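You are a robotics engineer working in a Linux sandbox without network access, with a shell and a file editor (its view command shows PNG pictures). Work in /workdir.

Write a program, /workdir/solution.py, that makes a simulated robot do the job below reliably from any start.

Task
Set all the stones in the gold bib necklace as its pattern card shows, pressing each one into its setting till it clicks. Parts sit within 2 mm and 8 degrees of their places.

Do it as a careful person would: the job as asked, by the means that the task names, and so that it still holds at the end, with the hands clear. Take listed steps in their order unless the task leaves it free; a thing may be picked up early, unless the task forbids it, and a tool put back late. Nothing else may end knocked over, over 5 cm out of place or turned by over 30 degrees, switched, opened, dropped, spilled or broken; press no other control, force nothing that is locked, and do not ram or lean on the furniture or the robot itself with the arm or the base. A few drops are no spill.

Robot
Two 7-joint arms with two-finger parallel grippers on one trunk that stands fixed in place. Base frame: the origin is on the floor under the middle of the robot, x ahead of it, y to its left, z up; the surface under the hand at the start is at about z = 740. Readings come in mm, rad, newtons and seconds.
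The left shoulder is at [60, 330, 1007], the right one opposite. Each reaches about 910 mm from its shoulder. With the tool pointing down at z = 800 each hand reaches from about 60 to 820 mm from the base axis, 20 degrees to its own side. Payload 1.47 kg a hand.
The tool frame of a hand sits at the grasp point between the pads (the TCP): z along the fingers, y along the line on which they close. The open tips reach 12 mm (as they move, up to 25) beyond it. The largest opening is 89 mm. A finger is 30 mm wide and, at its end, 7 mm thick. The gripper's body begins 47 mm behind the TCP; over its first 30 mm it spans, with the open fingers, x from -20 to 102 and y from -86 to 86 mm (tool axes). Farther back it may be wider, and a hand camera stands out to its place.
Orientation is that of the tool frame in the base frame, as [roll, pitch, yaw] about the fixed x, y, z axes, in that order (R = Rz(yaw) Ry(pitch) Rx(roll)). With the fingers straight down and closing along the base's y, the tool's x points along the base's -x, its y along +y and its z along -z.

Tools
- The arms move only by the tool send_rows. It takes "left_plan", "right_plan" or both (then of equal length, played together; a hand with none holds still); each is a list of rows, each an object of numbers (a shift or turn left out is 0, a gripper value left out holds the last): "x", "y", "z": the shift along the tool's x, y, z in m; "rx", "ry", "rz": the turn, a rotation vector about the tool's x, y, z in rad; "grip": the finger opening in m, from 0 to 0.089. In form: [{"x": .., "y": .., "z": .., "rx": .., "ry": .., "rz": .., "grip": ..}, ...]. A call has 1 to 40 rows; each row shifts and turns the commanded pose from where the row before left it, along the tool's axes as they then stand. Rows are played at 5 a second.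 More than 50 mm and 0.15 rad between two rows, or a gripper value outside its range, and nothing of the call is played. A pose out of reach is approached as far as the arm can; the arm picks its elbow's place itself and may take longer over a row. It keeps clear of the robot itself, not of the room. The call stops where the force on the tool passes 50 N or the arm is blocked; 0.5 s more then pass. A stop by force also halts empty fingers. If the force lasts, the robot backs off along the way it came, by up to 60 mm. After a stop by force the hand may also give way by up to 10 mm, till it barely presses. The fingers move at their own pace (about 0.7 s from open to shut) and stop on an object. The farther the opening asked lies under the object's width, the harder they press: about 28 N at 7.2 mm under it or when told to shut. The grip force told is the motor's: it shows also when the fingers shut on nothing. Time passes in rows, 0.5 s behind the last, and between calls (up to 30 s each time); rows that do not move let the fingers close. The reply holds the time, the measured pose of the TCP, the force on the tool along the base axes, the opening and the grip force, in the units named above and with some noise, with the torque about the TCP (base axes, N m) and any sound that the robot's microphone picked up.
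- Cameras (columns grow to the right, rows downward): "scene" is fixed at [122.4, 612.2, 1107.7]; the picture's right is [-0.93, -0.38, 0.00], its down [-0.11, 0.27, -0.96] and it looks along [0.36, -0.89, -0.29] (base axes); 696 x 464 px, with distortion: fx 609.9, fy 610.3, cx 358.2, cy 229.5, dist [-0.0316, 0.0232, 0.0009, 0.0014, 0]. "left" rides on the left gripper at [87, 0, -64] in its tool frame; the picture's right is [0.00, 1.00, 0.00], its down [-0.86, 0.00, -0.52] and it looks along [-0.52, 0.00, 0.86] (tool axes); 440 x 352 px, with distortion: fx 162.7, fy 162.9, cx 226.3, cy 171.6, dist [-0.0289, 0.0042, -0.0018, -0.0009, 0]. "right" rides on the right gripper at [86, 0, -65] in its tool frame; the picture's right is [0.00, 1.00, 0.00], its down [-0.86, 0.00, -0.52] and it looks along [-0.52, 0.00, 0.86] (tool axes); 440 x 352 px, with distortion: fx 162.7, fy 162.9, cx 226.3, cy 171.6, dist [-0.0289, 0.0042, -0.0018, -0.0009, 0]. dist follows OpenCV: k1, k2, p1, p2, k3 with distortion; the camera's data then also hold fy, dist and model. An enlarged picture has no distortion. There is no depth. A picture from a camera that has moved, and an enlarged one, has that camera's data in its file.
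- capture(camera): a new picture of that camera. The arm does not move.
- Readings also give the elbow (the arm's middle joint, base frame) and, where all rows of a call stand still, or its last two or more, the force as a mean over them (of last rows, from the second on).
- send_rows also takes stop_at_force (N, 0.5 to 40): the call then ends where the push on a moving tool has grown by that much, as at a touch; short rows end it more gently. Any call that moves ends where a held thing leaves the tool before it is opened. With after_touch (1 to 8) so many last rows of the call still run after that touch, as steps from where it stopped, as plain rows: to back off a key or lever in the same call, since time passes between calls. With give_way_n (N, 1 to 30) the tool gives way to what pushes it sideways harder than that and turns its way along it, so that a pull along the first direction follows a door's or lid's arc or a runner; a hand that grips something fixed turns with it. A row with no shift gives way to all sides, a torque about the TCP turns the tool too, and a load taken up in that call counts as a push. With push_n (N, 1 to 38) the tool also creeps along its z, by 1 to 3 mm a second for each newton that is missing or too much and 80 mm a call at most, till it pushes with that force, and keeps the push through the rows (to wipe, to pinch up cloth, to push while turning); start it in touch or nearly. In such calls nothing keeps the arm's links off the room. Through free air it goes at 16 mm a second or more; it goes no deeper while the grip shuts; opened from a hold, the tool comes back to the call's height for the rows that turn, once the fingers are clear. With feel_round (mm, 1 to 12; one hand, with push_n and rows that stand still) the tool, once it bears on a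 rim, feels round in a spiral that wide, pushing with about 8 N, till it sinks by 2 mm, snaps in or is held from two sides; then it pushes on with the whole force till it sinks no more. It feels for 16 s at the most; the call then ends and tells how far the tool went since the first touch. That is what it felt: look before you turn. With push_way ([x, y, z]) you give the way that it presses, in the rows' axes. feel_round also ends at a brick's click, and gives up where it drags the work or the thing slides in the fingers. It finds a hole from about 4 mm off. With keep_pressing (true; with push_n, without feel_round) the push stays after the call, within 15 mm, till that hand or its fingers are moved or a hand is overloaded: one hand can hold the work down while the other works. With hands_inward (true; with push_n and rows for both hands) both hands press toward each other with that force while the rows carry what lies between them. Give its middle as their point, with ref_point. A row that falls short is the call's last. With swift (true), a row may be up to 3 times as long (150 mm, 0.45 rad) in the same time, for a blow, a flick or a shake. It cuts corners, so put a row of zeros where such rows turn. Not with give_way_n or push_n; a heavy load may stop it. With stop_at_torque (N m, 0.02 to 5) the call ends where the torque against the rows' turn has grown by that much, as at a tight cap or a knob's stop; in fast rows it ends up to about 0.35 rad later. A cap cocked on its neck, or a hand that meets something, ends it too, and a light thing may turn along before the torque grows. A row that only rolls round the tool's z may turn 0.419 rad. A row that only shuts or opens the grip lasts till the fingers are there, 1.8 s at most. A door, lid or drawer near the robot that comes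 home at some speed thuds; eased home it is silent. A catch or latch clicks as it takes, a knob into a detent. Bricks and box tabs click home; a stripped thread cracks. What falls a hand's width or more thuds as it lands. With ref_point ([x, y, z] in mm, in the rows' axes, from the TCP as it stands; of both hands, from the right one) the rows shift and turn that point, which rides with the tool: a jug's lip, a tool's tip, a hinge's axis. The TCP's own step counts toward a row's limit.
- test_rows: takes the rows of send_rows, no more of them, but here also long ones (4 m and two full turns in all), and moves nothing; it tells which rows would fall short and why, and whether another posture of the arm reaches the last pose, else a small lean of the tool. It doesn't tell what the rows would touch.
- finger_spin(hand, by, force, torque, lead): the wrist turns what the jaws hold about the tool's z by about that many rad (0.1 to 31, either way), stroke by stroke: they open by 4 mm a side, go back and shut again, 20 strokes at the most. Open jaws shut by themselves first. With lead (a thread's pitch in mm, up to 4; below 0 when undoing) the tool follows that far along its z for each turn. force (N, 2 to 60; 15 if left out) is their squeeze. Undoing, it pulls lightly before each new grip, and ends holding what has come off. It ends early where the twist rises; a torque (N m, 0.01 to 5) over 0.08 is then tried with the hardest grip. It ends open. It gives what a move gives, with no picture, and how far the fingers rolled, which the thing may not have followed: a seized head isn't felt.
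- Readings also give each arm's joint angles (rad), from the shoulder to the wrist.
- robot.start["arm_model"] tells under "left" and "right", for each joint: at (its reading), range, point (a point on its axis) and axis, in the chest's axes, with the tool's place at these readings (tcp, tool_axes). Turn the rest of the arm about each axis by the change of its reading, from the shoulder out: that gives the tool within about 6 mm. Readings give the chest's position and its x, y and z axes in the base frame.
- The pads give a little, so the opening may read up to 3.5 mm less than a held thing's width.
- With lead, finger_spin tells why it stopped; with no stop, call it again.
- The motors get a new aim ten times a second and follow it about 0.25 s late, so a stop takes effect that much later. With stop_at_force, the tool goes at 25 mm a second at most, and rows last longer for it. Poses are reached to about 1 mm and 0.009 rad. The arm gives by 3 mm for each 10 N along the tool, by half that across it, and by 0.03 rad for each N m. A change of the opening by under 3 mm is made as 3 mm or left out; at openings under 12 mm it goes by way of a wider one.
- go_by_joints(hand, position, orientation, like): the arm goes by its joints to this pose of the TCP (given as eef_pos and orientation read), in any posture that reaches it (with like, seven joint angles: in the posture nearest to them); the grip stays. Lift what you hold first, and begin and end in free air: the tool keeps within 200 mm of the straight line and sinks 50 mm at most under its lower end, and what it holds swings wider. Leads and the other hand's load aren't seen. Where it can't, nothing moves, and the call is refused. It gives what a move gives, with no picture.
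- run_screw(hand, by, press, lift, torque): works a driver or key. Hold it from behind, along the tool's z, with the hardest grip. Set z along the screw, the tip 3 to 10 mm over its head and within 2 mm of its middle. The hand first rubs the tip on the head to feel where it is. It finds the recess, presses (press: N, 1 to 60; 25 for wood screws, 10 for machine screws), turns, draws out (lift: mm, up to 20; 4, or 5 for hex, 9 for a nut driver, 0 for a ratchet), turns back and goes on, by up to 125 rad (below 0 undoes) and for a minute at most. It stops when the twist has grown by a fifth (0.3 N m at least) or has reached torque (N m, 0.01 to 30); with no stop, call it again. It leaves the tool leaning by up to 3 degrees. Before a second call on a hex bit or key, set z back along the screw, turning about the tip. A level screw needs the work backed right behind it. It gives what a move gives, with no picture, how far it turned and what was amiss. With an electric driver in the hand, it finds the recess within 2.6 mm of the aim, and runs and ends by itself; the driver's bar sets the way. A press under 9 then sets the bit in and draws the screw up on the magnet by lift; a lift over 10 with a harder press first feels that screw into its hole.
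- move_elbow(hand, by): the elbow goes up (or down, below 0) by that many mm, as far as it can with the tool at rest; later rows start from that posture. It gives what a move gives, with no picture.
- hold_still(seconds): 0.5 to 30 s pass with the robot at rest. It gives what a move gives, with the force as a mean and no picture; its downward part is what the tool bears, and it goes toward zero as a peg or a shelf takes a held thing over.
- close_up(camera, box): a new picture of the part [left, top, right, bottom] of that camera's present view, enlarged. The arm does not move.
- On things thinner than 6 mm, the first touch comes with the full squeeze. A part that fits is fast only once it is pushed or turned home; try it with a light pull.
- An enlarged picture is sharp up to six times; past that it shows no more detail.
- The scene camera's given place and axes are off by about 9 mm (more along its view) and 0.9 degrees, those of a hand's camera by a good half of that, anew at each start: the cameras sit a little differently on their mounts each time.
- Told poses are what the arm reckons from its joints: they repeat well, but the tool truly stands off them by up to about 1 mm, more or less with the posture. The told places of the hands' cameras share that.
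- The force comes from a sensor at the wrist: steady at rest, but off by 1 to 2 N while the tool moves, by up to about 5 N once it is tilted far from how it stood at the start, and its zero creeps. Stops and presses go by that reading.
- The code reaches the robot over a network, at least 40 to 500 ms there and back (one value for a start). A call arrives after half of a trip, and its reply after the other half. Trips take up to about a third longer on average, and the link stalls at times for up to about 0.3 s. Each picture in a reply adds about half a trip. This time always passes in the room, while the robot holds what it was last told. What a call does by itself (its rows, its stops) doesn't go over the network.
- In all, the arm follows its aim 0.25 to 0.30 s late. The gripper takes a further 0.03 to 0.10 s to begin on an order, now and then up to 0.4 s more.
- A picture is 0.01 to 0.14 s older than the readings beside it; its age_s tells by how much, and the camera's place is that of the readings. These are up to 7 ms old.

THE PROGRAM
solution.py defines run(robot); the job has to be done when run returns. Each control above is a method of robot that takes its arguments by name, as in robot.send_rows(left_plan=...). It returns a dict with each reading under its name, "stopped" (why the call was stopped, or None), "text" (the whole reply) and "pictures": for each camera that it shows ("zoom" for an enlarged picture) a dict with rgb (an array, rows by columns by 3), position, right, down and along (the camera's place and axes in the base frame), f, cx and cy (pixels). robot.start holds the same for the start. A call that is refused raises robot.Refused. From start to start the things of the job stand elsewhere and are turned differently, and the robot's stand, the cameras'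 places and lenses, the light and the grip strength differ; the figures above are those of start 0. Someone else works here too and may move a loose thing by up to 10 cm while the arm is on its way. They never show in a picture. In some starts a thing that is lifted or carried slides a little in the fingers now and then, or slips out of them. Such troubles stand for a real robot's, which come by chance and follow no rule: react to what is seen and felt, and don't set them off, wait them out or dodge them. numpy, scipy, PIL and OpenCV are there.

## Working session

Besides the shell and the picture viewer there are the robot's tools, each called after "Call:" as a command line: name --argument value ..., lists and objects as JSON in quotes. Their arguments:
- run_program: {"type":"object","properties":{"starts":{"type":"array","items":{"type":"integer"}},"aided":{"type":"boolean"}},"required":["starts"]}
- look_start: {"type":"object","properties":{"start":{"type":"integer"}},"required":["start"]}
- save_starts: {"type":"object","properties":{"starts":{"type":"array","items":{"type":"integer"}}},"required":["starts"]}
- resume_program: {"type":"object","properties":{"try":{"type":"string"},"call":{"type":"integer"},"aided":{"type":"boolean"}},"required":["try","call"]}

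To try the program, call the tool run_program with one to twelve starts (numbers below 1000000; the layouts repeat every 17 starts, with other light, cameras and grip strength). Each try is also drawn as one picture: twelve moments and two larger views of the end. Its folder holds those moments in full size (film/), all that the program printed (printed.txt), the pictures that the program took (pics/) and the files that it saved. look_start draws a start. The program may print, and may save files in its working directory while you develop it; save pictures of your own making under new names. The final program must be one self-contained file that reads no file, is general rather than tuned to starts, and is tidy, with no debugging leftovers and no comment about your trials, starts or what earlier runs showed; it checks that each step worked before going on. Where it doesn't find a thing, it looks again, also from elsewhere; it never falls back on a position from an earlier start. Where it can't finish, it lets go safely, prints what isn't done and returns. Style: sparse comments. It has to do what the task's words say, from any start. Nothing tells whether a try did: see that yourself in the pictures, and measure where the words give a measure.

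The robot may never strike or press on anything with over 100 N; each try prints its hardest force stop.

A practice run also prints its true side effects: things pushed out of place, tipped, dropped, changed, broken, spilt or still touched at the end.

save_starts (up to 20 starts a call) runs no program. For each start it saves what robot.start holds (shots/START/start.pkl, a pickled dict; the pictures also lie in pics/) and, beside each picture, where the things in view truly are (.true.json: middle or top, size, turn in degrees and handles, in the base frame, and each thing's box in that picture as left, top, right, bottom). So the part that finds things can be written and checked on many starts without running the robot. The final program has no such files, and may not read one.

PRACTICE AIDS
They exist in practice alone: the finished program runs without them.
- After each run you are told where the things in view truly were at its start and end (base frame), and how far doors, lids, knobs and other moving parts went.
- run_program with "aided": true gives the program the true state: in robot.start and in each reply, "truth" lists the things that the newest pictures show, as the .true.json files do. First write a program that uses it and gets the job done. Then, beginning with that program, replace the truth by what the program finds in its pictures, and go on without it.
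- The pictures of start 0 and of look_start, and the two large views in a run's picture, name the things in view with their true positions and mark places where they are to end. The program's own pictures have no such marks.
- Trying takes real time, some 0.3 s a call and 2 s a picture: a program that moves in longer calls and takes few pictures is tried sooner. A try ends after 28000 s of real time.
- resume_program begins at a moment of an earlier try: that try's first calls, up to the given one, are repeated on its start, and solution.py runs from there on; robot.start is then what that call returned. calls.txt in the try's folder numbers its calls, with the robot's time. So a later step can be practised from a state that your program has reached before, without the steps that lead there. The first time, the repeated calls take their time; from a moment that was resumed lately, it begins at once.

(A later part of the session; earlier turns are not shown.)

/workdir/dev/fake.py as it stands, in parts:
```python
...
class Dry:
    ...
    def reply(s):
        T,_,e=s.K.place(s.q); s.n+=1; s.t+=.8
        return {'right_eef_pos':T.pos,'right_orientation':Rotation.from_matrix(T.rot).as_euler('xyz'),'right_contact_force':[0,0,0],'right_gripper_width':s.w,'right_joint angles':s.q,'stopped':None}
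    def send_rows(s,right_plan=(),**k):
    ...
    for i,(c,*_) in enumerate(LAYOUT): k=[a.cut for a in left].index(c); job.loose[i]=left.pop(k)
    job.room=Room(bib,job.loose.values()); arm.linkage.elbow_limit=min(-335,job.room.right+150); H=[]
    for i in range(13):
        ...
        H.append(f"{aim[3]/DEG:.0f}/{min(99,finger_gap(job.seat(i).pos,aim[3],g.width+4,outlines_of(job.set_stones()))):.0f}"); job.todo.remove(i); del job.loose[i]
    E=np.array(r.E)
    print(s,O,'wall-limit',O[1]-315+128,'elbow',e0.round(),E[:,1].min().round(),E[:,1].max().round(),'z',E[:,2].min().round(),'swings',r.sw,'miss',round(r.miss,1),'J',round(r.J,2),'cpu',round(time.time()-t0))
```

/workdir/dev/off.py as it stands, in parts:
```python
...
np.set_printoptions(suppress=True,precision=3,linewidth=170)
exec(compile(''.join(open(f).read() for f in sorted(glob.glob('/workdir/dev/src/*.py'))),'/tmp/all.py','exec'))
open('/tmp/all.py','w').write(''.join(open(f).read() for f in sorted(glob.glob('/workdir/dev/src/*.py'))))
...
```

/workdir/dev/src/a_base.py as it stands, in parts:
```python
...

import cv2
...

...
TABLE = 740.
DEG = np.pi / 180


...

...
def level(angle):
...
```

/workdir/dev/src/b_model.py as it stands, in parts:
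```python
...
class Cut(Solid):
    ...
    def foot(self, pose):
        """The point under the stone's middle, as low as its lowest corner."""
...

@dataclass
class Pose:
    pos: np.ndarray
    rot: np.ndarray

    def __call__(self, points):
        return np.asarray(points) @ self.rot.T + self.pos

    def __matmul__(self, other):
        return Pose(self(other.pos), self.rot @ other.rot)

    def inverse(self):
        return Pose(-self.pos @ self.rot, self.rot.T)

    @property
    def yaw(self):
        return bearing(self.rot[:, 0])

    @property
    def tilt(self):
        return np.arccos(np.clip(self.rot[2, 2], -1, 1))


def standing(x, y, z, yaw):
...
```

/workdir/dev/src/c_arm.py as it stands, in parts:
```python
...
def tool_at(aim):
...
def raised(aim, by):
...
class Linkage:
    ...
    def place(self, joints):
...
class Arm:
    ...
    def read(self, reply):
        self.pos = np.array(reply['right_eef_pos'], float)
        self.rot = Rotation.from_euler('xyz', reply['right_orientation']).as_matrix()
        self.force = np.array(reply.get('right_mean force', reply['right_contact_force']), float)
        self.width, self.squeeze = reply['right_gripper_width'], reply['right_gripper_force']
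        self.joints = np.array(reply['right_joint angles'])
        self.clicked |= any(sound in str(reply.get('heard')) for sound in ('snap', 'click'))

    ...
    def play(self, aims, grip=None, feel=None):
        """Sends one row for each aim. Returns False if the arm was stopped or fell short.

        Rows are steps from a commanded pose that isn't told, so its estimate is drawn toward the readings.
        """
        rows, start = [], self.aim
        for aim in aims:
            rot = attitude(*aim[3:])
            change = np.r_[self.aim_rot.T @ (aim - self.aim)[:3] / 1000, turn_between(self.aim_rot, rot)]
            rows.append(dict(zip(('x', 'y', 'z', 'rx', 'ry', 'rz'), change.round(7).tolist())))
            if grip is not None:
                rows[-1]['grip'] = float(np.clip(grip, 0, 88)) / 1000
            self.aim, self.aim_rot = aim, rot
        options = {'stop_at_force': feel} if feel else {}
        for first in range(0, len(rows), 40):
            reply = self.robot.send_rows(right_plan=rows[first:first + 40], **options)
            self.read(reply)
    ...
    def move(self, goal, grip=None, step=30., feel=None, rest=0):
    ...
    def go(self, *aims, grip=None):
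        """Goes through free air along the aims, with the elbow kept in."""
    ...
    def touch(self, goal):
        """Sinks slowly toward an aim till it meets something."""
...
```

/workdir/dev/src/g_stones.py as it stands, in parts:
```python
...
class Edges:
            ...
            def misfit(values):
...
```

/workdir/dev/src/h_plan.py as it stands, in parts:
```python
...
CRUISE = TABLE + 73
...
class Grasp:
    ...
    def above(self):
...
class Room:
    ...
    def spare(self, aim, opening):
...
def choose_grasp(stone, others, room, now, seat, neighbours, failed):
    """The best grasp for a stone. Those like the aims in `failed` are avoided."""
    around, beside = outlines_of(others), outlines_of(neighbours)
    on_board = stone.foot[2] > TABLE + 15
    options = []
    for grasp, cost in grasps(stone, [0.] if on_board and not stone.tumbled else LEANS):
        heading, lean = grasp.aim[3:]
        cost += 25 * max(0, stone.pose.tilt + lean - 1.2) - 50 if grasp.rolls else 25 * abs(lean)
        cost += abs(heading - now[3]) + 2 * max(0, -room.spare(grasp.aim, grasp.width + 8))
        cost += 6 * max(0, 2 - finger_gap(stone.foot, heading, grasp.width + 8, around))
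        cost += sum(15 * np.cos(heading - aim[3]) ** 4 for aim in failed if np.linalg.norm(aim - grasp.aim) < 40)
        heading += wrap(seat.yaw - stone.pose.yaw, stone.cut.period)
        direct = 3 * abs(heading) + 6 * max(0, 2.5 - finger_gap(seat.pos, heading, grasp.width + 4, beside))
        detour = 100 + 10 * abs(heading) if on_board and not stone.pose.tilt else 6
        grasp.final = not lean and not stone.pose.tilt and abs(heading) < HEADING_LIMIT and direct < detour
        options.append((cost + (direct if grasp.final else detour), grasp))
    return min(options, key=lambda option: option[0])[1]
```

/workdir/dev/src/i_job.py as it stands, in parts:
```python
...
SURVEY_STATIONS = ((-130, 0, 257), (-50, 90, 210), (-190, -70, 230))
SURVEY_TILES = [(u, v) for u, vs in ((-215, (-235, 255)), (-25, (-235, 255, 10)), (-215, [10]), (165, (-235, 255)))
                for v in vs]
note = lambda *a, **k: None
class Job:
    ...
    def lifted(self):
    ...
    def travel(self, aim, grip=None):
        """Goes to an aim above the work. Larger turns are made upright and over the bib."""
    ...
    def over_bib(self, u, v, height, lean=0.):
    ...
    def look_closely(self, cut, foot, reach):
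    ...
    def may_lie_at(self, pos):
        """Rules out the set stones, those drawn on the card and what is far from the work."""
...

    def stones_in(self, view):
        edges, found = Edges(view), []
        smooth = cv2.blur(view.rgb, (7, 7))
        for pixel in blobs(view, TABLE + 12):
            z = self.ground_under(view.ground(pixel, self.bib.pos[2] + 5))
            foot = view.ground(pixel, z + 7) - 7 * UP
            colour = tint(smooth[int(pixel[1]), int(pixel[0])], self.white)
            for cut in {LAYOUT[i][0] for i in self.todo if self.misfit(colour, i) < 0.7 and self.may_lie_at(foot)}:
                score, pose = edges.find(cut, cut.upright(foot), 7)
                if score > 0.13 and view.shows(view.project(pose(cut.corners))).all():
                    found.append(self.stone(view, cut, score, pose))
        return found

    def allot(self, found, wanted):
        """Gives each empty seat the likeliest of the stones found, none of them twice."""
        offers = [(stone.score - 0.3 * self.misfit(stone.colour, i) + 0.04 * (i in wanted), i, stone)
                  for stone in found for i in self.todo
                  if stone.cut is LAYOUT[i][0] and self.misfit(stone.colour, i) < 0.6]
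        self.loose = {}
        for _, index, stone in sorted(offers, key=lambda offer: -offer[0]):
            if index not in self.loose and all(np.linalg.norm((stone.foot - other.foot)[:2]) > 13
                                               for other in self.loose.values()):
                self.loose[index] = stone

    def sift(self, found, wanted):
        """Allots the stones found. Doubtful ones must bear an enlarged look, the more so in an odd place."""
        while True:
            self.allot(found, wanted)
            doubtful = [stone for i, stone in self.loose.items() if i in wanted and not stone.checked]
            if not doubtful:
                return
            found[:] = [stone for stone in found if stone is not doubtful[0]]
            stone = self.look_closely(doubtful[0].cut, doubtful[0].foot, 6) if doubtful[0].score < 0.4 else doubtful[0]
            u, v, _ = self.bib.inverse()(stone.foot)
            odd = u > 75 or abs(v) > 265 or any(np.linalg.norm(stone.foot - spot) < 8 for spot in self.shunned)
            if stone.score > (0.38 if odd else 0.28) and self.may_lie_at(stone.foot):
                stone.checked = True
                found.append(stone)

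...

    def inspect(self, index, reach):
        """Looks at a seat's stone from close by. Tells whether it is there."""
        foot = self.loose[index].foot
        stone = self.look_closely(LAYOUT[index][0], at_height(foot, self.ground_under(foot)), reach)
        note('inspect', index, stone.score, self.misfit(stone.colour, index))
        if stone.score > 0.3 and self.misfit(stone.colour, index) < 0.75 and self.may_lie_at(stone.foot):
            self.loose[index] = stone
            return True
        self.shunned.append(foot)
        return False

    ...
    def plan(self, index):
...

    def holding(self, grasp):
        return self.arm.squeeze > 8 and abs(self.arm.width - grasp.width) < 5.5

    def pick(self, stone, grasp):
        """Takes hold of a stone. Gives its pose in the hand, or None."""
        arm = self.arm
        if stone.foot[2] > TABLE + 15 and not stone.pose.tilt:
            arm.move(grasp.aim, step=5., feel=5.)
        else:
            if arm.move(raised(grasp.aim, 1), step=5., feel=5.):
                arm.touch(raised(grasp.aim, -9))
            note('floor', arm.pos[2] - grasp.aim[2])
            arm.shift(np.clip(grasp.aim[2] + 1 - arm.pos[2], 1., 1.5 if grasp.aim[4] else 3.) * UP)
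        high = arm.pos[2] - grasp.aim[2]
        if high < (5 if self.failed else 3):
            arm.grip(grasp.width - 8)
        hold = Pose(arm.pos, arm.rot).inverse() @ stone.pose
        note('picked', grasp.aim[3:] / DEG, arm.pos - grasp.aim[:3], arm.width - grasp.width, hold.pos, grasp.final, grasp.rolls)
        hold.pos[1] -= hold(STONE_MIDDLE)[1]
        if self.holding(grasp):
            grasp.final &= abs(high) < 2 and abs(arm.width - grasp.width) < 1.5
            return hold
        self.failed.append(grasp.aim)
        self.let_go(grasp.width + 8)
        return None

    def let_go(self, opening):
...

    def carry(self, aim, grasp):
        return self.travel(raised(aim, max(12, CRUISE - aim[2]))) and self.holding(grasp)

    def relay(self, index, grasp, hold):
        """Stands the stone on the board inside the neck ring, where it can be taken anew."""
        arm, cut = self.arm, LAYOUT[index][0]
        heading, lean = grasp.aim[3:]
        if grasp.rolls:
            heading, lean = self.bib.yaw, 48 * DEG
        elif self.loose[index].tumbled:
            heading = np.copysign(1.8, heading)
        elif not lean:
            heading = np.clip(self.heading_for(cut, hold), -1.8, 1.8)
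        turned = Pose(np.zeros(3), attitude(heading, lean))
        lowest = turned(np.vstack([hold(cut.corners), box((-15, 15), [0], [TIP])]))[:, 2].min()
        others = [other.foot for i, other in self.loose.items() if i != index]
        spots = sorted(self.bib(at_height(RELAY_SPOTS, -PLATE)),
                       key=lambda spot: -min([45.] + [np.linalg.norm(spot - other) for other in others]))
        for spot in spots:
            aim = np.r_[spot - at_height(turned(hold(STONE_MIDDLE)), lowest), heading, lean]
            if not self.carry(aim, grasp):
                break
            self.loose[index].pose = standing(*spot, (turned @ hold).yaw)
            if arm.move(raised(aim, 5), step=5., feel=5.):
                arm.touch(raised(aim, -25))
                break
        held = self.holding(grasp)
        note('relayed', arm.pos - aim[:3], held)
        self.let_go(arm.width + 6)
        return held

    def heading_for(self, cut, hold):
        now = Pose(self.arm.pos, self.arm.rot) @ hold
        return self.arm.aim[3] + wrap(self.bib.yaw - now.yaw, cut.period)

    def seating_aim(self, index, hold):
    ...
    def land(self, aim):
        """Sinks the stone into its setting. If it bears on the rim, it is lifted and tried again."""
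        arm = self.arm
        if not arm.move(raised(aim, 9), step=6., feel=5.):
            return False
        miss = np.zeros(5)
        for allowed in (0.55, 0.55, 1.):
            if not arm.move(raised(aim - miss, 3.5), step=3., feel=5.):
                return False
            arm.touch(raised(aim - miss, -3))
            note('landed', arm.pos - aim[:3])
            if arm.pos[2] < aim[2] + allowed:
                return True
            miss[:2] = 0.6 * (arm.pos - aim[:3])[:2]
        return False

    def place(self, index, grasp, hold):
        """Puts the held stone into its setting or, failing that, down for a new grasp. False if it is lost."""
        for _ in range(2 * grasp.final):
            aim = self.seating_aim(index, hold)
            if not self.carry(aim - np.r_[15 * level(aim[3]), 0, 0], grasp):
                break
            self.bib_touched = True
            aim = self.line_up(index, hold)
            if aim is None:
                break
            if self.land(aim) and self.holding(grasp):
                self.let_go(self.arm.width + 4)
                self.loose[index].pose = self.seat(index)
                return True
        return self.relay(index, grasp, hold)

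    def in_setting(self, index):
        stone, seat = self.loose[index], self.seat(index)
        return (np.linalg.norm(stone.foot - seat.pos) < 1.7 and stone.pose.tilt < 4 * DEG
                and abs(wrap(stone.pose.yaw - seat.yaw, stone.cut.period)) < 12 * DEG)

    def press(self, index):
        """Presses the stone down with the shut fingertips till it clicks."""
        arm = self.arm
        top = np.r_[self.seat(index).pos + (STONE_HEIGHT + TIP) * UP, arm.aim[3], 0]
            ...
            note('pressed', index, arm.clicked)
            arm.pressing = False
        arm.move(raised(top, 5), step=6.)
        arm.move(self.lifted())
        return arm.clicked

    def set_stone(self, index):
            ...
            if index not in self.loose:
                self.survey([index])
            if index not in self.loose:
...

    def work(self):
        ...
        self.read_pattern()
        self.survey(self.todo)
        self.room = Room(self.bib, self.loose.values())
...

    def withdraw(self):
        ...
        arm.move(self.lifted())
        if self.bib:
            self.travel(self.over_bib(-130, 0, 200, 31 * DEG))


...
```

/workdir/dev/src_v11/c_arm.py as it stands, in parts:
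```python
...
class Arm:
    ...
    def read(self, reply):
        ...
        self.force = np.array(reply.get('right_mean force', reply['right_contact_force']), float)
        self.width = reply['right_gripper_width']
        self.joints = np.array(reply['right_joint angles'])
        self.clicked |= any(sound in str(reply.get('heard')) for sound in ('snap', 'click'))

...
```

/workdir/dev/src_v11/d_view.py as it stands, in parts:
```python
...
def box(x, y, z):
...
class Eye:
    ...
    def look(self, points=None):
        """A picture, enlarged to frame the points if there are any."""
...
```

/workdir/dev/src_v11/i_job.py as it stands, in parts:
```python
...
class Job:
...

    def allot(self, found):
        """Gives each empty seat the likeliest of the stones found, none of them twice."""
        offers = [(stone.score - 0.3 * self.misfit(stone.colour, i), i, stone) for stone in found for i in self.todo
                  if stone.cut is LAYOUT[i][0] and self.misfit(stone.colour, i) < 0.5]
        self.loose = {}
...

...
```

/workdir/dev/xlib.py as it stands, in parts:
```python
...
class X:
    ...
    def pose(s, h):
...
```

```bash
cd /workdir; cat > dev/ed.py <<'EOF'
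def sub(p,a,b,n=1):
    s=open(p).read(); assert s.count(a)==n,(p,a,s.count(a)); open(p,'w').write(s.replace(a,b))
def between(p,a,b,new):
    s=open(p).read(); i=s.index(a); j=s.index(b,i) if b else len(s); open(p,'w').write(s[:i]+new+s[j:])
A,B,C,D,E,F,G,H,I=['/workdir/dev/src/'+n for n in 'a_base.py b_model.py c_arm.py d_view.py e_bib.py f_card.py g_stones.py h_plan.py i_job.py'.split()]
EOF
python3 - <<'EOF'
exec(open('/workdir/dev/ed.py').read())
sub(H,'''    @property
    def tumbled(self):''','''    @property
    def upright(self):
        return self.pose.tilt < 3 * DEG

    @property
    def tumbled(self):''')
sub(H,"if on_board and not stone.pose.tilt else 6","if on_board and stone.upright else 6")
sub(H,"not lean and not stone.pose.tilt and","not lean and stone.upright and")
sub(I,"TABLE + 15 and not stone.pose.tilt:","TABLE + 15 and stone.upright:")
sub(I,"< 1.7 and stone.pose.tilt < 4 * DEG","< 1.7 and stone.upright")
sub(C,"        self.width, self.squeeze = reply['right_gripper_width'], reply['right_gripper_force']\n",
"        self.width = reply['right_gripper_width']\n        self.holding = self.width > 9 and reply['right_gripper_force'] > 8\n")
between(I,"    def holding(","    def pick(","")
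sub(I,'''        if self.holding(grasp):
            grasp.final &=''','''        if arm.holding and abs(arm.width - grasp.width) < 5.5:
            grasp.final &=''')
sub(I,"self.let_go(grasp.width + 8)","self.let_go(max(arm.width, grasp.width) + 6)")
sub(I,'''    def carry(self, aim, grasp):
        return self.travel(raised(aim, max(12, CRUISE - aim[2]))) and self.holding(grasp)
''','''    def set_down(self):
        """Sinks till the held stone bears on something and lets it go. Tells whether it was still held."""
        arm = self.arm
        if arm.holding:
            arm.touch(raised(arm.aim, TABLE + 10 - arm.aim[2]))
        held = arm.holding
        note('set down', arm.pos, held)
        self.let_go(arm.width + 6)
        return held

    def carry(self, aim):
        return self.travel(raised(aim, max(12, CRUISE - aim[2]))) and self.arm.holding
''')
between(I,"            if not self.carry(aim, grasp):\n                break\n            self.loose","    def heading_for",'''            if not self.carry(aim) or arm.move(raised(aim, 5), step=5., feel=5.):
                break
        self.loose[index].pose = standing(*spot, (turned @ hold).yaw)
        return self.set_down()

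''')
sub(I,"np.r_[15 * level(aim[3]), 0, 0], grasp):","np.r_[15 * level(aim[3]), 0, 0]):")
sub(I,"self.land(aim) and self.holding(grasp)","self.land(aim) and self.arm.holding")
sub(I,"        return self.relay(index, grasp, hold)\n","        return self.arm.holding and self.relay(index, grasp, hold)\n")
sub(I,"arm.touch(raised(aim - miss, -3))","arm.touch(raised(aim - miss, -8))")
sub(I,'''            arm.pressing = False
        arm.move(raised(top, 5), step=6.)
''','''            arm.pressing = False
            arm.move(raised(top, 5), step=6.)
''')
between(I,"        arm = self.arm\n        if arm.squeeze","        if self.bib:",'''        if self.arm.holding:
            self.set_down()
        self.arm.move(self.lifted())
''')
sub(I,"    def stones_in(self, view):","    def stones_in(self, view, seats):")
sub(I,"for i in self.todo if self.misfit(colour, i) < 0.7","for i in seats if self.misfit(colour, i) < 0.7")
sub(I,"def allot(self, found, wanted):","def allot(self, found):")
sub(I,''' + 0.04 * (i in wanted), i, stone)
                  for stone in found for i in self.todo
''',''', i, stone) for stone in found for i in self.todo
''')
between(I,"    def sift(","    def inspect(",'''    def sift(self, found):
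        """Allots the stones found. Doubtful ones must bear an enlarged look, the more so in an odd place."""
        while True:
            self.allot(found)
            stone = next((stone for stone in self.loose.values() if not stone.checked), None)
            if stone is None:
                return
            found.remove(stone)
            if stone.score < 0.4:
                stone = self.look_closely(stone.cut, stone.foot, 6)
            u, v, _ = self.bib.inverse()(stone.foot)
            odd = u > 75 or abs(v) > 265 or any(np.linalg.norm(stone.foot - spot) < 8 for spot in self.shunned)
            if stone.score > (0.38 if odd else 0.28) and self.may_lie_at(stone.foot):
                stone.checked = True
                found.append(stone)

    def survey(self):
        """Looks the bench over, from more sides if need be, until each empty seat has its stone."""
        found, missing = list(self.loose.values()), [i for i in self.todo if i not in self.loose]
        for station in SURVEY_STATIONS:
            self.travel(self.over_bib(*station, 31 * DEG), grip=0)
            for count, (u, v) in enumerate(SURVEY_TILES, 1):
                view = self.eye.look(self.bib(box((u - 116, u + 116), (v - 145, v + 145), [-15])))
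                found += self.stones_in(view, missing)
                if count >= 4:
                    self.sift(found)
                    if sum(stone.score > 0.33 for stone in self.loose.values()) == len(self.todo):
                        break
            note('survey', count, {i: (s.foot.round().tolist(), round(float(s.score), 2)) for i, s in self.loose.items() if i in missing})
            if len(self.loose) == len(self.todo):
                return

''')
sub(I,"            self.loose[index] = stone\n            return True","            self.loose[index], stone.checked = stone, True\n            return True")
sub(I,"self.survey([index])","self.survey()")
sub(I,"self.survey(self.todo)","self.survey()")
sub(H,"@dataclass\nclass Stone","@dataclass(eq=False)\nclass Stone")
p='/workdir/dev/fake.py'
sub(p,"'right_gripper_width':s.w,","'right_gripper_width':s.w,'right_gripper_force':20,")
between(p,"        while True:","    E=np.array",'''        while True:
            g=job.plan(i); job.travel(g.above()); arm.move(g.aim); hold=tool_at(g.aim).inverse()@job.loose[i].pose
            if DBG: print('  ',i,g.aim[:3].round(),(g.aim[3:]/DEG).round(),g.rolls,round(job.room.spare(g.aim,g.width+8)),r.q.round(2),r.E[-1].round(),np.array(r.E)[:,1].min().round(),r.sw,round(r.miss),round(r.J,2))
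            if g.final: break
            job.set_down=lambda:1; job.relay(i,g,hold)
        aim=job.seating_aim(i,hold); job.carry(aim-np.r_[15*level(aim[3]),0,0]); arm.move(aim); job.travel(job.over_bib(-130,0,120))
        job.todo.remove(i); del job.loose[i]
''')
sub(p,"    job.room=","    for i in ((1,6,9) if os.environ.get('T') else ()): a=job.loose[i]; P=a.cut.tumbled(a.foot); a.pose=P[rng.integers(len(P))]\n    job.room=")
EOF
dev/build.sh; (python3 dev/fake.py 0 1 2 3 4 5 6 7 8 > /tmp/f1.txt 2>&1 & T=1 python3 dev/fake.py 9 10 11 12 13 14 15 16 0 1 2 3 > /tmp/f2.txt 2>&1; wait); cat /tmp/f1.txt /tmp/f2.txt
```

```text
0 [ 520 -175] wall-limit -362 elbow -324.0 -346.0 -210.0 z 1226.0 swings 20 miss 0.0 J 0.22 cpu 4
1 [ 720 -175] wall-limit -362 elbow -324.0 -323.0 -176.0 z 1096.0 swings 7 miss 0.0 J 0.16 cpu 4
2 [ 720 -175] wall-limit -362 elbow -334.0 -328.0 -135.0 z 1072.0 swings 4 miss 0.0 J 0.11 cpu 4
3 [ 620 -275] wall-limit -462 elbow -334.0 -354.0 -236.0 z 1216.0 swings 10 miss 0.0 J 0.12 cpu 4
4 [ 720 -175] wall-limit -362 elbow -320.0 -329.0 -180.0 z 1070.0 swings 7 miss 0.0 J 0.14 cpu 4
5 [ 720 -175] wall-limit -362 elbow -318.0 -325.0 -171.0 z 1108.0 swings 6 miss 0.0 J 0.23 cpu 4
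6 [ 720 -275] wall-limit -462 elbow -328.0 -394.0 -243.0 z 1136.0 swings 5 miss 0.0 J 0.38 cpu 4
7 [ 720 -275] wall-limit -462 elbow -334.0 -382.0 -210.0 z 1141.0 swings 7 miss 0.0 J 0.28 cpu 4
8 [ 620 -175] wall-limit -362 elbow -321.0 -343.0 -152.0 z 1149.0 swings 13 miss 0.0 J 0.08 cpu 4
9 [ 670 -225] wall-limit -412 elbow -326.0 -338.0 -136.0 z 1164.0 swings 11 miss 0.0 J 0.09 cpu 4
10 [ 670 -175] wall-limit -362 elbow -332.0 -336.0 -114.0 z 1137.0 swings 19 miss 0.0 J 0.14 cpu 5
11 [ 670 -175] wall-limit -362 elbow -333.0 -333.0 -126.0 z 1117.0 swings 12 miss 0.0 J 0.06 cpu 4
12 [ 720 -175] wall-limit -362 elbow -318.0 -321.0 -148.0 z 1061.0 swings 9 miss 0.0 J -0.41 cpu 4
13 [ 670 -225] wall-limit -412 elbow -334.0 -378.0 -164.0 z 1144.0 swings 8 miss 0.0 J 0.16 cpu 4
14 [ 670 -275] wall-limit -462 elbow -327.0 -379.0 -179.0 z 1190.0 swings 8 miss 0.0 J 0.31 cpu 4
15 [ 520 -175] wall-limit -362 elbow -318.0 -340.0 -212.0 z 1206.0 swings 19 miss 0.1 J 0.11 cpu 5
Traceback (most recent call last):
  File "/workdir/dev/fake.py", line 33, in <module>
    g=job.plan(i); job.travel(g.above()); arm.move(g.aim); hold=tool_at(g.aim).inverse()@job.loose[i].pose
                   ~~~~~~~~~~^^^^^^^^^^^
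  File "/tmp/all.py", line 921, in travel
    return self.arm.go(*way, aim, grip=grip)
           ~~~~~~~~~~~^^^^^^^^^^^^^^^^^^^^^^
  File "/tmp/all.py", line 360, in go
    if not self.play(rows[:count], grip):
           ~~~~~~~~~^^^^^^^^^^^^^^^^^^^^
  File "/tmp/all.py", line 328, in play
    reply = self.robot.send_rows(right_plan=rows[first:first + 40], **options)
  File "/workdir/dev/fake.py", line 15, in send_rows
    assert np.linalg.norm(sh)<50 and np.linalg.norm(tw)<(.15 if sh.any() or tw[:2].any() else .419),r
           ^^^^^^^^^^^^^^^^^^^^^^^^^^^^^^^^^^^^^^^^^^^^^^^^^^^^^^^^^^^^^^^^^^^^^^^^^^^^^^^^^^^^^^^^
AssertionError: {'x': 1e-07, 'y': -0.0, 'z': -0.0, 'rx': -0.0, 'ry': 0.0, 'rz': -0.2502474}
```

```bash
cd /workdir; python3 - <<'EOF'
exec(open('/workdir/dev/ed.py').read())
sub(C,'''        rows, start = [], self.aim
''','''        rows, start = [], self.aim
        if abs(aims[0][3] - start[3]) > 0.14:  # so fast a roll needs a row to itself
            aims = [np.r_[aims[0][:3], start[3:]]] + aims
''')
EOF
(T=1 python3 dev/fake.py 16 0 1 2 3 4 5 > /tmp/f1.txt 2>&1 & D=1 T=1 python3 dev/fake.py 12 > /tmp/f2.txt 2>&1; wait); cat /tmp/f1.txt; cut -c1-170 /tmp/f2.txt
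```

```text
16 [ 770 -225] wall-limit -412 elbow -325.0 -515.0 -143.0 z 887.0 swings 36 miss 49.0 J -0.9 cpu 5
0 [ 520 -175] wall-limit -362 elbow -324.0 -339.0 -229.0 z 1203.0 swings 27 miss 0.2 J 0.13 cpu 5
1 [ 720 -175] wall-limit -362 elbow -324.0 -325.0 -159.0 z 1098.0 swings 9 miss 0.0 J 0.16 cpu 4
2 [ 720 -175] wall-limit -362 elbow -334.0 -328.0 -126.0 z 1068.0 swings 4 miss 0.0 J 0.09 cpu 3
3 [ 620 -275] wall-limit -462 elbow -334.0 -373.0 -210.0 z 1212.0 swings 13 miss 0.0 J 0.12 cpu 4
4 [ 720 -175] wall-limit -362 elbow -320.0 -324.0 -137.0 z 1058.0 swings 9 miss 0.0 J 0.14 cpu 4
5 [ 720 -175] wall-limit -362 elbow -318.0 -321.0 -145.0 z 1096.0 swings 8 miss 0.0 J 0.21 cpu 4
   0 [ 539. -382.  774.] [ 88. -20.] False 8 [ 0.13  0.39 -0.13  2.17 -0.49  0.67 -1.12] [ 218. -316. 1259.] -321.0 7 0 -0.41
   0 [ 690. -175.  788.] [28.  0.] False 67 [ 0.28  0.81 -0.05  1.38  0.05  0.95 -0.26] [ 300. -264. 1170.] -321.0 7 0 -0.41
   1 [667. -12. 774.] [-80. -25.] True 4 [ 0.44  0.93 -0.11  1.27  0.65  0.96  1.39] [ 303. -222. 1140.] -321.0 7 0 -0.41
   1 [ 690. -175.  788.] [0. 0.] False 64 [ 0.2   0.81  0.06  1.38 -0.05  0.95  0.27] [ 303. -278. 1170.] -321.0 7 0 -0.41
   2 [571.  50. 774.] [-93. -20.] False 3 [0.53 0.69 0.05 1.71 0.46 0.59 1.82] [ 254. -212. 1199.] -321.0 7 0 -0.41
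   2 [ 690. -175.  788.] [-3.  0.] False 63 [ 0.17  0.82  0.1   1.37 -0.09  0.96  0.33] [ 305. -282. 1170.] -321.0 7 0 -0.41
   3 [ 638. -394.  774.] [ 89. -25.] False 4 [ 0.33  0.69 -0.36  1.75 -0.3   0.79 -1.29] [ 277. -275. 1203.] -321.0 9 0 -0.41
   3 [ 690. -175.  788.] [-1.  0.] False 63 [ 0.5   0.85 -0.37  1.37  0.33  0.98  0.09] [ 291. -226. 1163.] -321.0 9 0 -0.41
   4 [ 595. -345.  773.] [ 88. -10.] False 11 [ 0.29  0.52 -0.28  1.97 -0.06  0.69 -1.45] [ 246. -290. 1236.] -321.0 9 0 -0.41
   4 [ 690. -175.  788.] [-2.  0.] False 63 [ 0.52  0.86 -0.4   1.36  0.36  0.99  0.08] [ 290. -221. 1162.] -321.0 9 0 -0.41
   5 [671.  42. 773.] [-87. -15.] False 2 [ 0.74  1.09 -0.47  1.04  0.76  1.07  1.66] [ 284. -159. 1101.] -321.0 9 0 -0.41
   5 [ 690. -175.  788.] [3. 0.] False 63 [ 0.51  0.85 -0.38  1.37  0.34  0.99  0.01] [ 290. -224. 1163.] -321.0 9 0 -0.41
   6 [ 589. -389.  774.] [100. -20.] False 0 [ 0.36  0.51 -0.4   2.05 -0.29  0.58 -1.49] [ 240. -284. 1239.] -321.0 9 0 -0.41
   6 [ 690. -175.  788.] [13.  0.] False 62 [ 0.5   0.85 -0.37  1.37  0.33  0.99 -0.17] [ 291. -225. 1163.] -321.0 9 0 -0.41
   7 [616.  -4. 772.] [-13.   0.] False 18 [ 0.82  0.87 -0.41  1.4   0.38  0.95  0.56] [ 249. -157. 1159.] -321.0 9 0 -0.41
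   8 [ 693. -355.  773.] [ 58. -15.] False 10 [ 0.27  0.95 -0.37  1.23  0.09  1.15 -1.02] [ 322. -278. 1138.] -321.0 9 0 -0.41
   8 [ 690. -175.  788.] [13.  0.] False 62 [ 0.52  0.86 -0.4   1.37  0.36  0.99 -0.17] [ 290. -222. 1162.] -321.0 9 0 -0.41
   9 [ 544. -337.  773.] [ 50. -10.] False 11 [ 0.47  0.47 -0.45  2.07  0.1   0.77 -0.9 ] [ 226. -272. 1247.] -321.0 9 0 -0.41
   9 [ 690. -175.  788.] [2. 0.] False 63 [ 0.57  0.87 -0.47  1.36  0.42  1.01 -0.02] [ 288. -213. 1159.] -321.0 9 0 -0.41
   10 [720.  35. 774.] [-98. -20.] False 10 [ 0.65  1.23 -0.53  0.81  0.9   1.1   1.8 ] [ 309. -176. 1061.] -321.0 9 0 -0.41
   10 [ 690. -175.  788.] [-8.  0.] False 62 [ 0.58  0.88 -0.48  1.36  0.44  1.01  0.15] [ 287. -212. 1158.] -321.0 9 0 -0.41
   11 [ 644. -350.  773.] [ 79. -10.] False 4 [ 0.34  0.69 -0.38  1.7   0.09  0.83 -1.41] [ 279. -274. 1201.] -321.0 9 0 -0.41
   11 [ 690. -175.  788.] [12.  0.] False 62 [ 0.56  0.87 -0.46  1.36  0.41  1.   -0.18] [ 288. -215. 1159.] -321.0 9 0 -0.41
   12 [566.   1. 772.] [-14.   0.] False 14 [ 0.98  0.76 -0.5   1.62  0.45  0.87  0.56] [ 212. -148. 1186.] -321.0 9 0 -0.41
12 [ 720 -175] wall-limit -362 elbow -318.0 -321.0 -148.0 z 1061.0 swings 9 miss 0.0 J -0.41 cpu 4
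```

```bash
cd /workdir; D=1 T=1 python3 dev/fake.py 16 | cut -c1-170 | head -20
```

```text
   0 [ 536. -481.  774.] [ 87. -20.] False 1 [ 0.36  0.47 -0.58  2.18 -0.19  0.53 -1.51] [ 231. -296. 1248.] -301.0 5 0 0.11
   0 [ 740. -225.  788.] [27.  0.] False 29 [ 0.37  1.02 -0.4   1.06  0.37  1.12 -0.48] [ 324. -249. 1118.] -301.0 5 0 0.11
   1 [711. -44. 772.] [30.  0.] False 7 [ 0.56  1.18 -0.35  0.8   0.35  1.21 -0.23] [ 315. -191. 1073.] -301.0 5 0 0.11
   1 [ 740. -225.  788.] [13.  0.] False 29 [ 0.39  1.03 -0.43  1.06  0.41  1.13 -0.25] [ 324. -246. 1117.] -301.0 5 0 0.11
   2 [613.  11. 773.] [-91. -15.] False -1 [ 0.94  0.87 -0.6   1.51  0.9   0.92  1.56] [ 232. -143. 1162.] -301.0 5 0 0.11
   2 [ 740. -225.  788.] [-1.  0.] False 29 [ 0.43  1.05 -0.52  1.05  0.49  1.15 -0.04] [ 322. -237. 1113.] -301.0 5 0 0.11
   3 [ 636. -481.  774.] [ 91. -20.] False 1 [ 0.29  0.72 -0.52  1.77 -0.02  0.67 -1.68] [ 285. -290. 1198.] -301.0 5 0 0.11
   3 [ 740. -225.  788.] [1. 0.] False 29 [ 0.43  1.05 -0.51  1.05  0.49  1.15 -0.07] [ 322. -238. 1113.] -301.0 5 0 0.11
   4 [ 587. -436.  773.] [ 91. -10.] False 12 [ 0.28  0.54 -0.45  1.99  0.09  0.63 -1.76] [ 251. -299. 1233.] -302.0 5 0 0.11
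   4 [ 740. -225.  788.] [1. 0.] False 29 [ 0.43  1.05 -0.52  1.05  0.49  1.15 -0.07] [ 322. -237. 1113.] -302.0 5 0 0.11
   5 [713.   7. 773.] [-88. -15.] False 3 [ 0.64  1.25 -0.61  0.77  0.88  1.22  1.64] [ 312. -180. 1058.] -302.0 5 0 0.11
   5 [ 740. -225.  788.] [2. 0.] False 29 [ 0.45  1.06 -0.55  1.05  0.52  1.16 -0.11] [ 322. -234. 1111.] -302.0 5 0 0.11
   6 [ 588. -479.  774.] [ 50. -25.] False -1 [ 0.39  0.81 -0.66  1.66  0.1   1.03 -1.09] [ 295. -269. 1179.] -302.0 5 0 0.11
   6 [ 740. -225.  788.] [-7.  0.] False 29 [ 0.45  1.06 -0.56  1.05  0.53  1.16  0.05] [ 322. -234. 1111.] -302.0 5 0 0.11
   7 [661. -42. 772.] [-15.   0.] False 21 [ 0.8   1.   -0.56  1.23  0.54  1.06  0.45] [ 268. -156. 1129.] -302.0 5 0 0.11
   8 [ 685. -435.  773.] [ 59. -10.] False 8 [ 0.22  0.91 -0.49  1.36  0.26  1.03 -1.29] [ 319. -297. 1150.] -302.0 5 0 0.11
   8 [ 740. -225.  788.] [14.  0.] False 29 [ 0.42  1.05 -0.5   1.05  0.47  1.15 -0.3 ] [ 323. -239. 1114.] -302.0 5 0 0.11
   9 [ 536. -432.  774.] [-20.  20.] False 4 [ 0.44  0.37 -0.52  2.42  0.8   0.09 -0.45] [ 206. -290. 1263.] -302.0 5 0 0.11
   9 [ 765. -253.  788.] [-2.  0.] False 8 [ 0.11  1.46 -0.01  0.2   0.    1.49  0.14] [ 355. -297.  987.] -358.0 11 49 -0.34
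   10 [762.   2. 774.] [-105.  -25.] False 2 [ 0.35  1.61 -2.01  0.08  2.39  1.35  2.06] [ 352. -274. 1017.] -463.0 18 49 -0.84
```

```bash
cd /workdir; ls; ls dev dev/src; wc -l dev/src/*; cat dev/build.sh; cat dev/ed.py
```

```text
dev
pics
runs
shots
solution.py
start0
dev:
ba0.py
ba1.py
build.sh
calls.py
e1.py
e2.py
e3.py
e4.py
e5.py
e6.py
ed.py
fake.py
k1.py
lay.py
layouts.pkl
logwrap.py
mont.py
off.py
patch.py
placings.pkl
setfit.py
src
src_v11
t1.py
t2.py
t3.py
t4.py
t5.py
t6.py
t7.py
v0.py
x1.py
xlib.py

dev/src:
a_base.py
b_model.py
c_arm.py
d_view.py
e_bib.py
f_card.py
g_stones.py
h_plan.py
i_job.py
   50 dev/src/a_base.py
  135 dev/src/b_model.py
  190 dev/src/c_arm.py
  110 dev/src/d_view.py
   98 dev/src/e_bib.py
   52 dev/src/f_card.py
  121 dev/src/g_stones.py
  118 dev/src/h_plan.py
  425 dev/src/i_job.py
 1299 total
#!/bin/bash
cd /workdir; cat dev/src/*.py $1 dev/logwrap.py > solution.py; python3 -c "import ast;ast.parse(open('solution.py').read())"; python3 -m pyflakes solution.py 2>/dev/null
def sub(p,a,b,n=1):
    s=open(p).read(); assert s.count(a)==n,(p,a,s.count(a)); open(p,'w').write(s.replace(a,b))
def between(p,a,b,new):
    s=open(p).read(); i=s.index(a); j=s.index(b,i) if b else len(s); open(p,'w').write(s[:i]+new+s[j:])
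A,B,C,D,E,F,G,H,I=['/workdir/dev/src/'+n for n in 'a_base.py b_model.py c_arm.py d_view.py e_bib.py f_card.py g_stones.py h_plan.py i_job.py'.split()]
```

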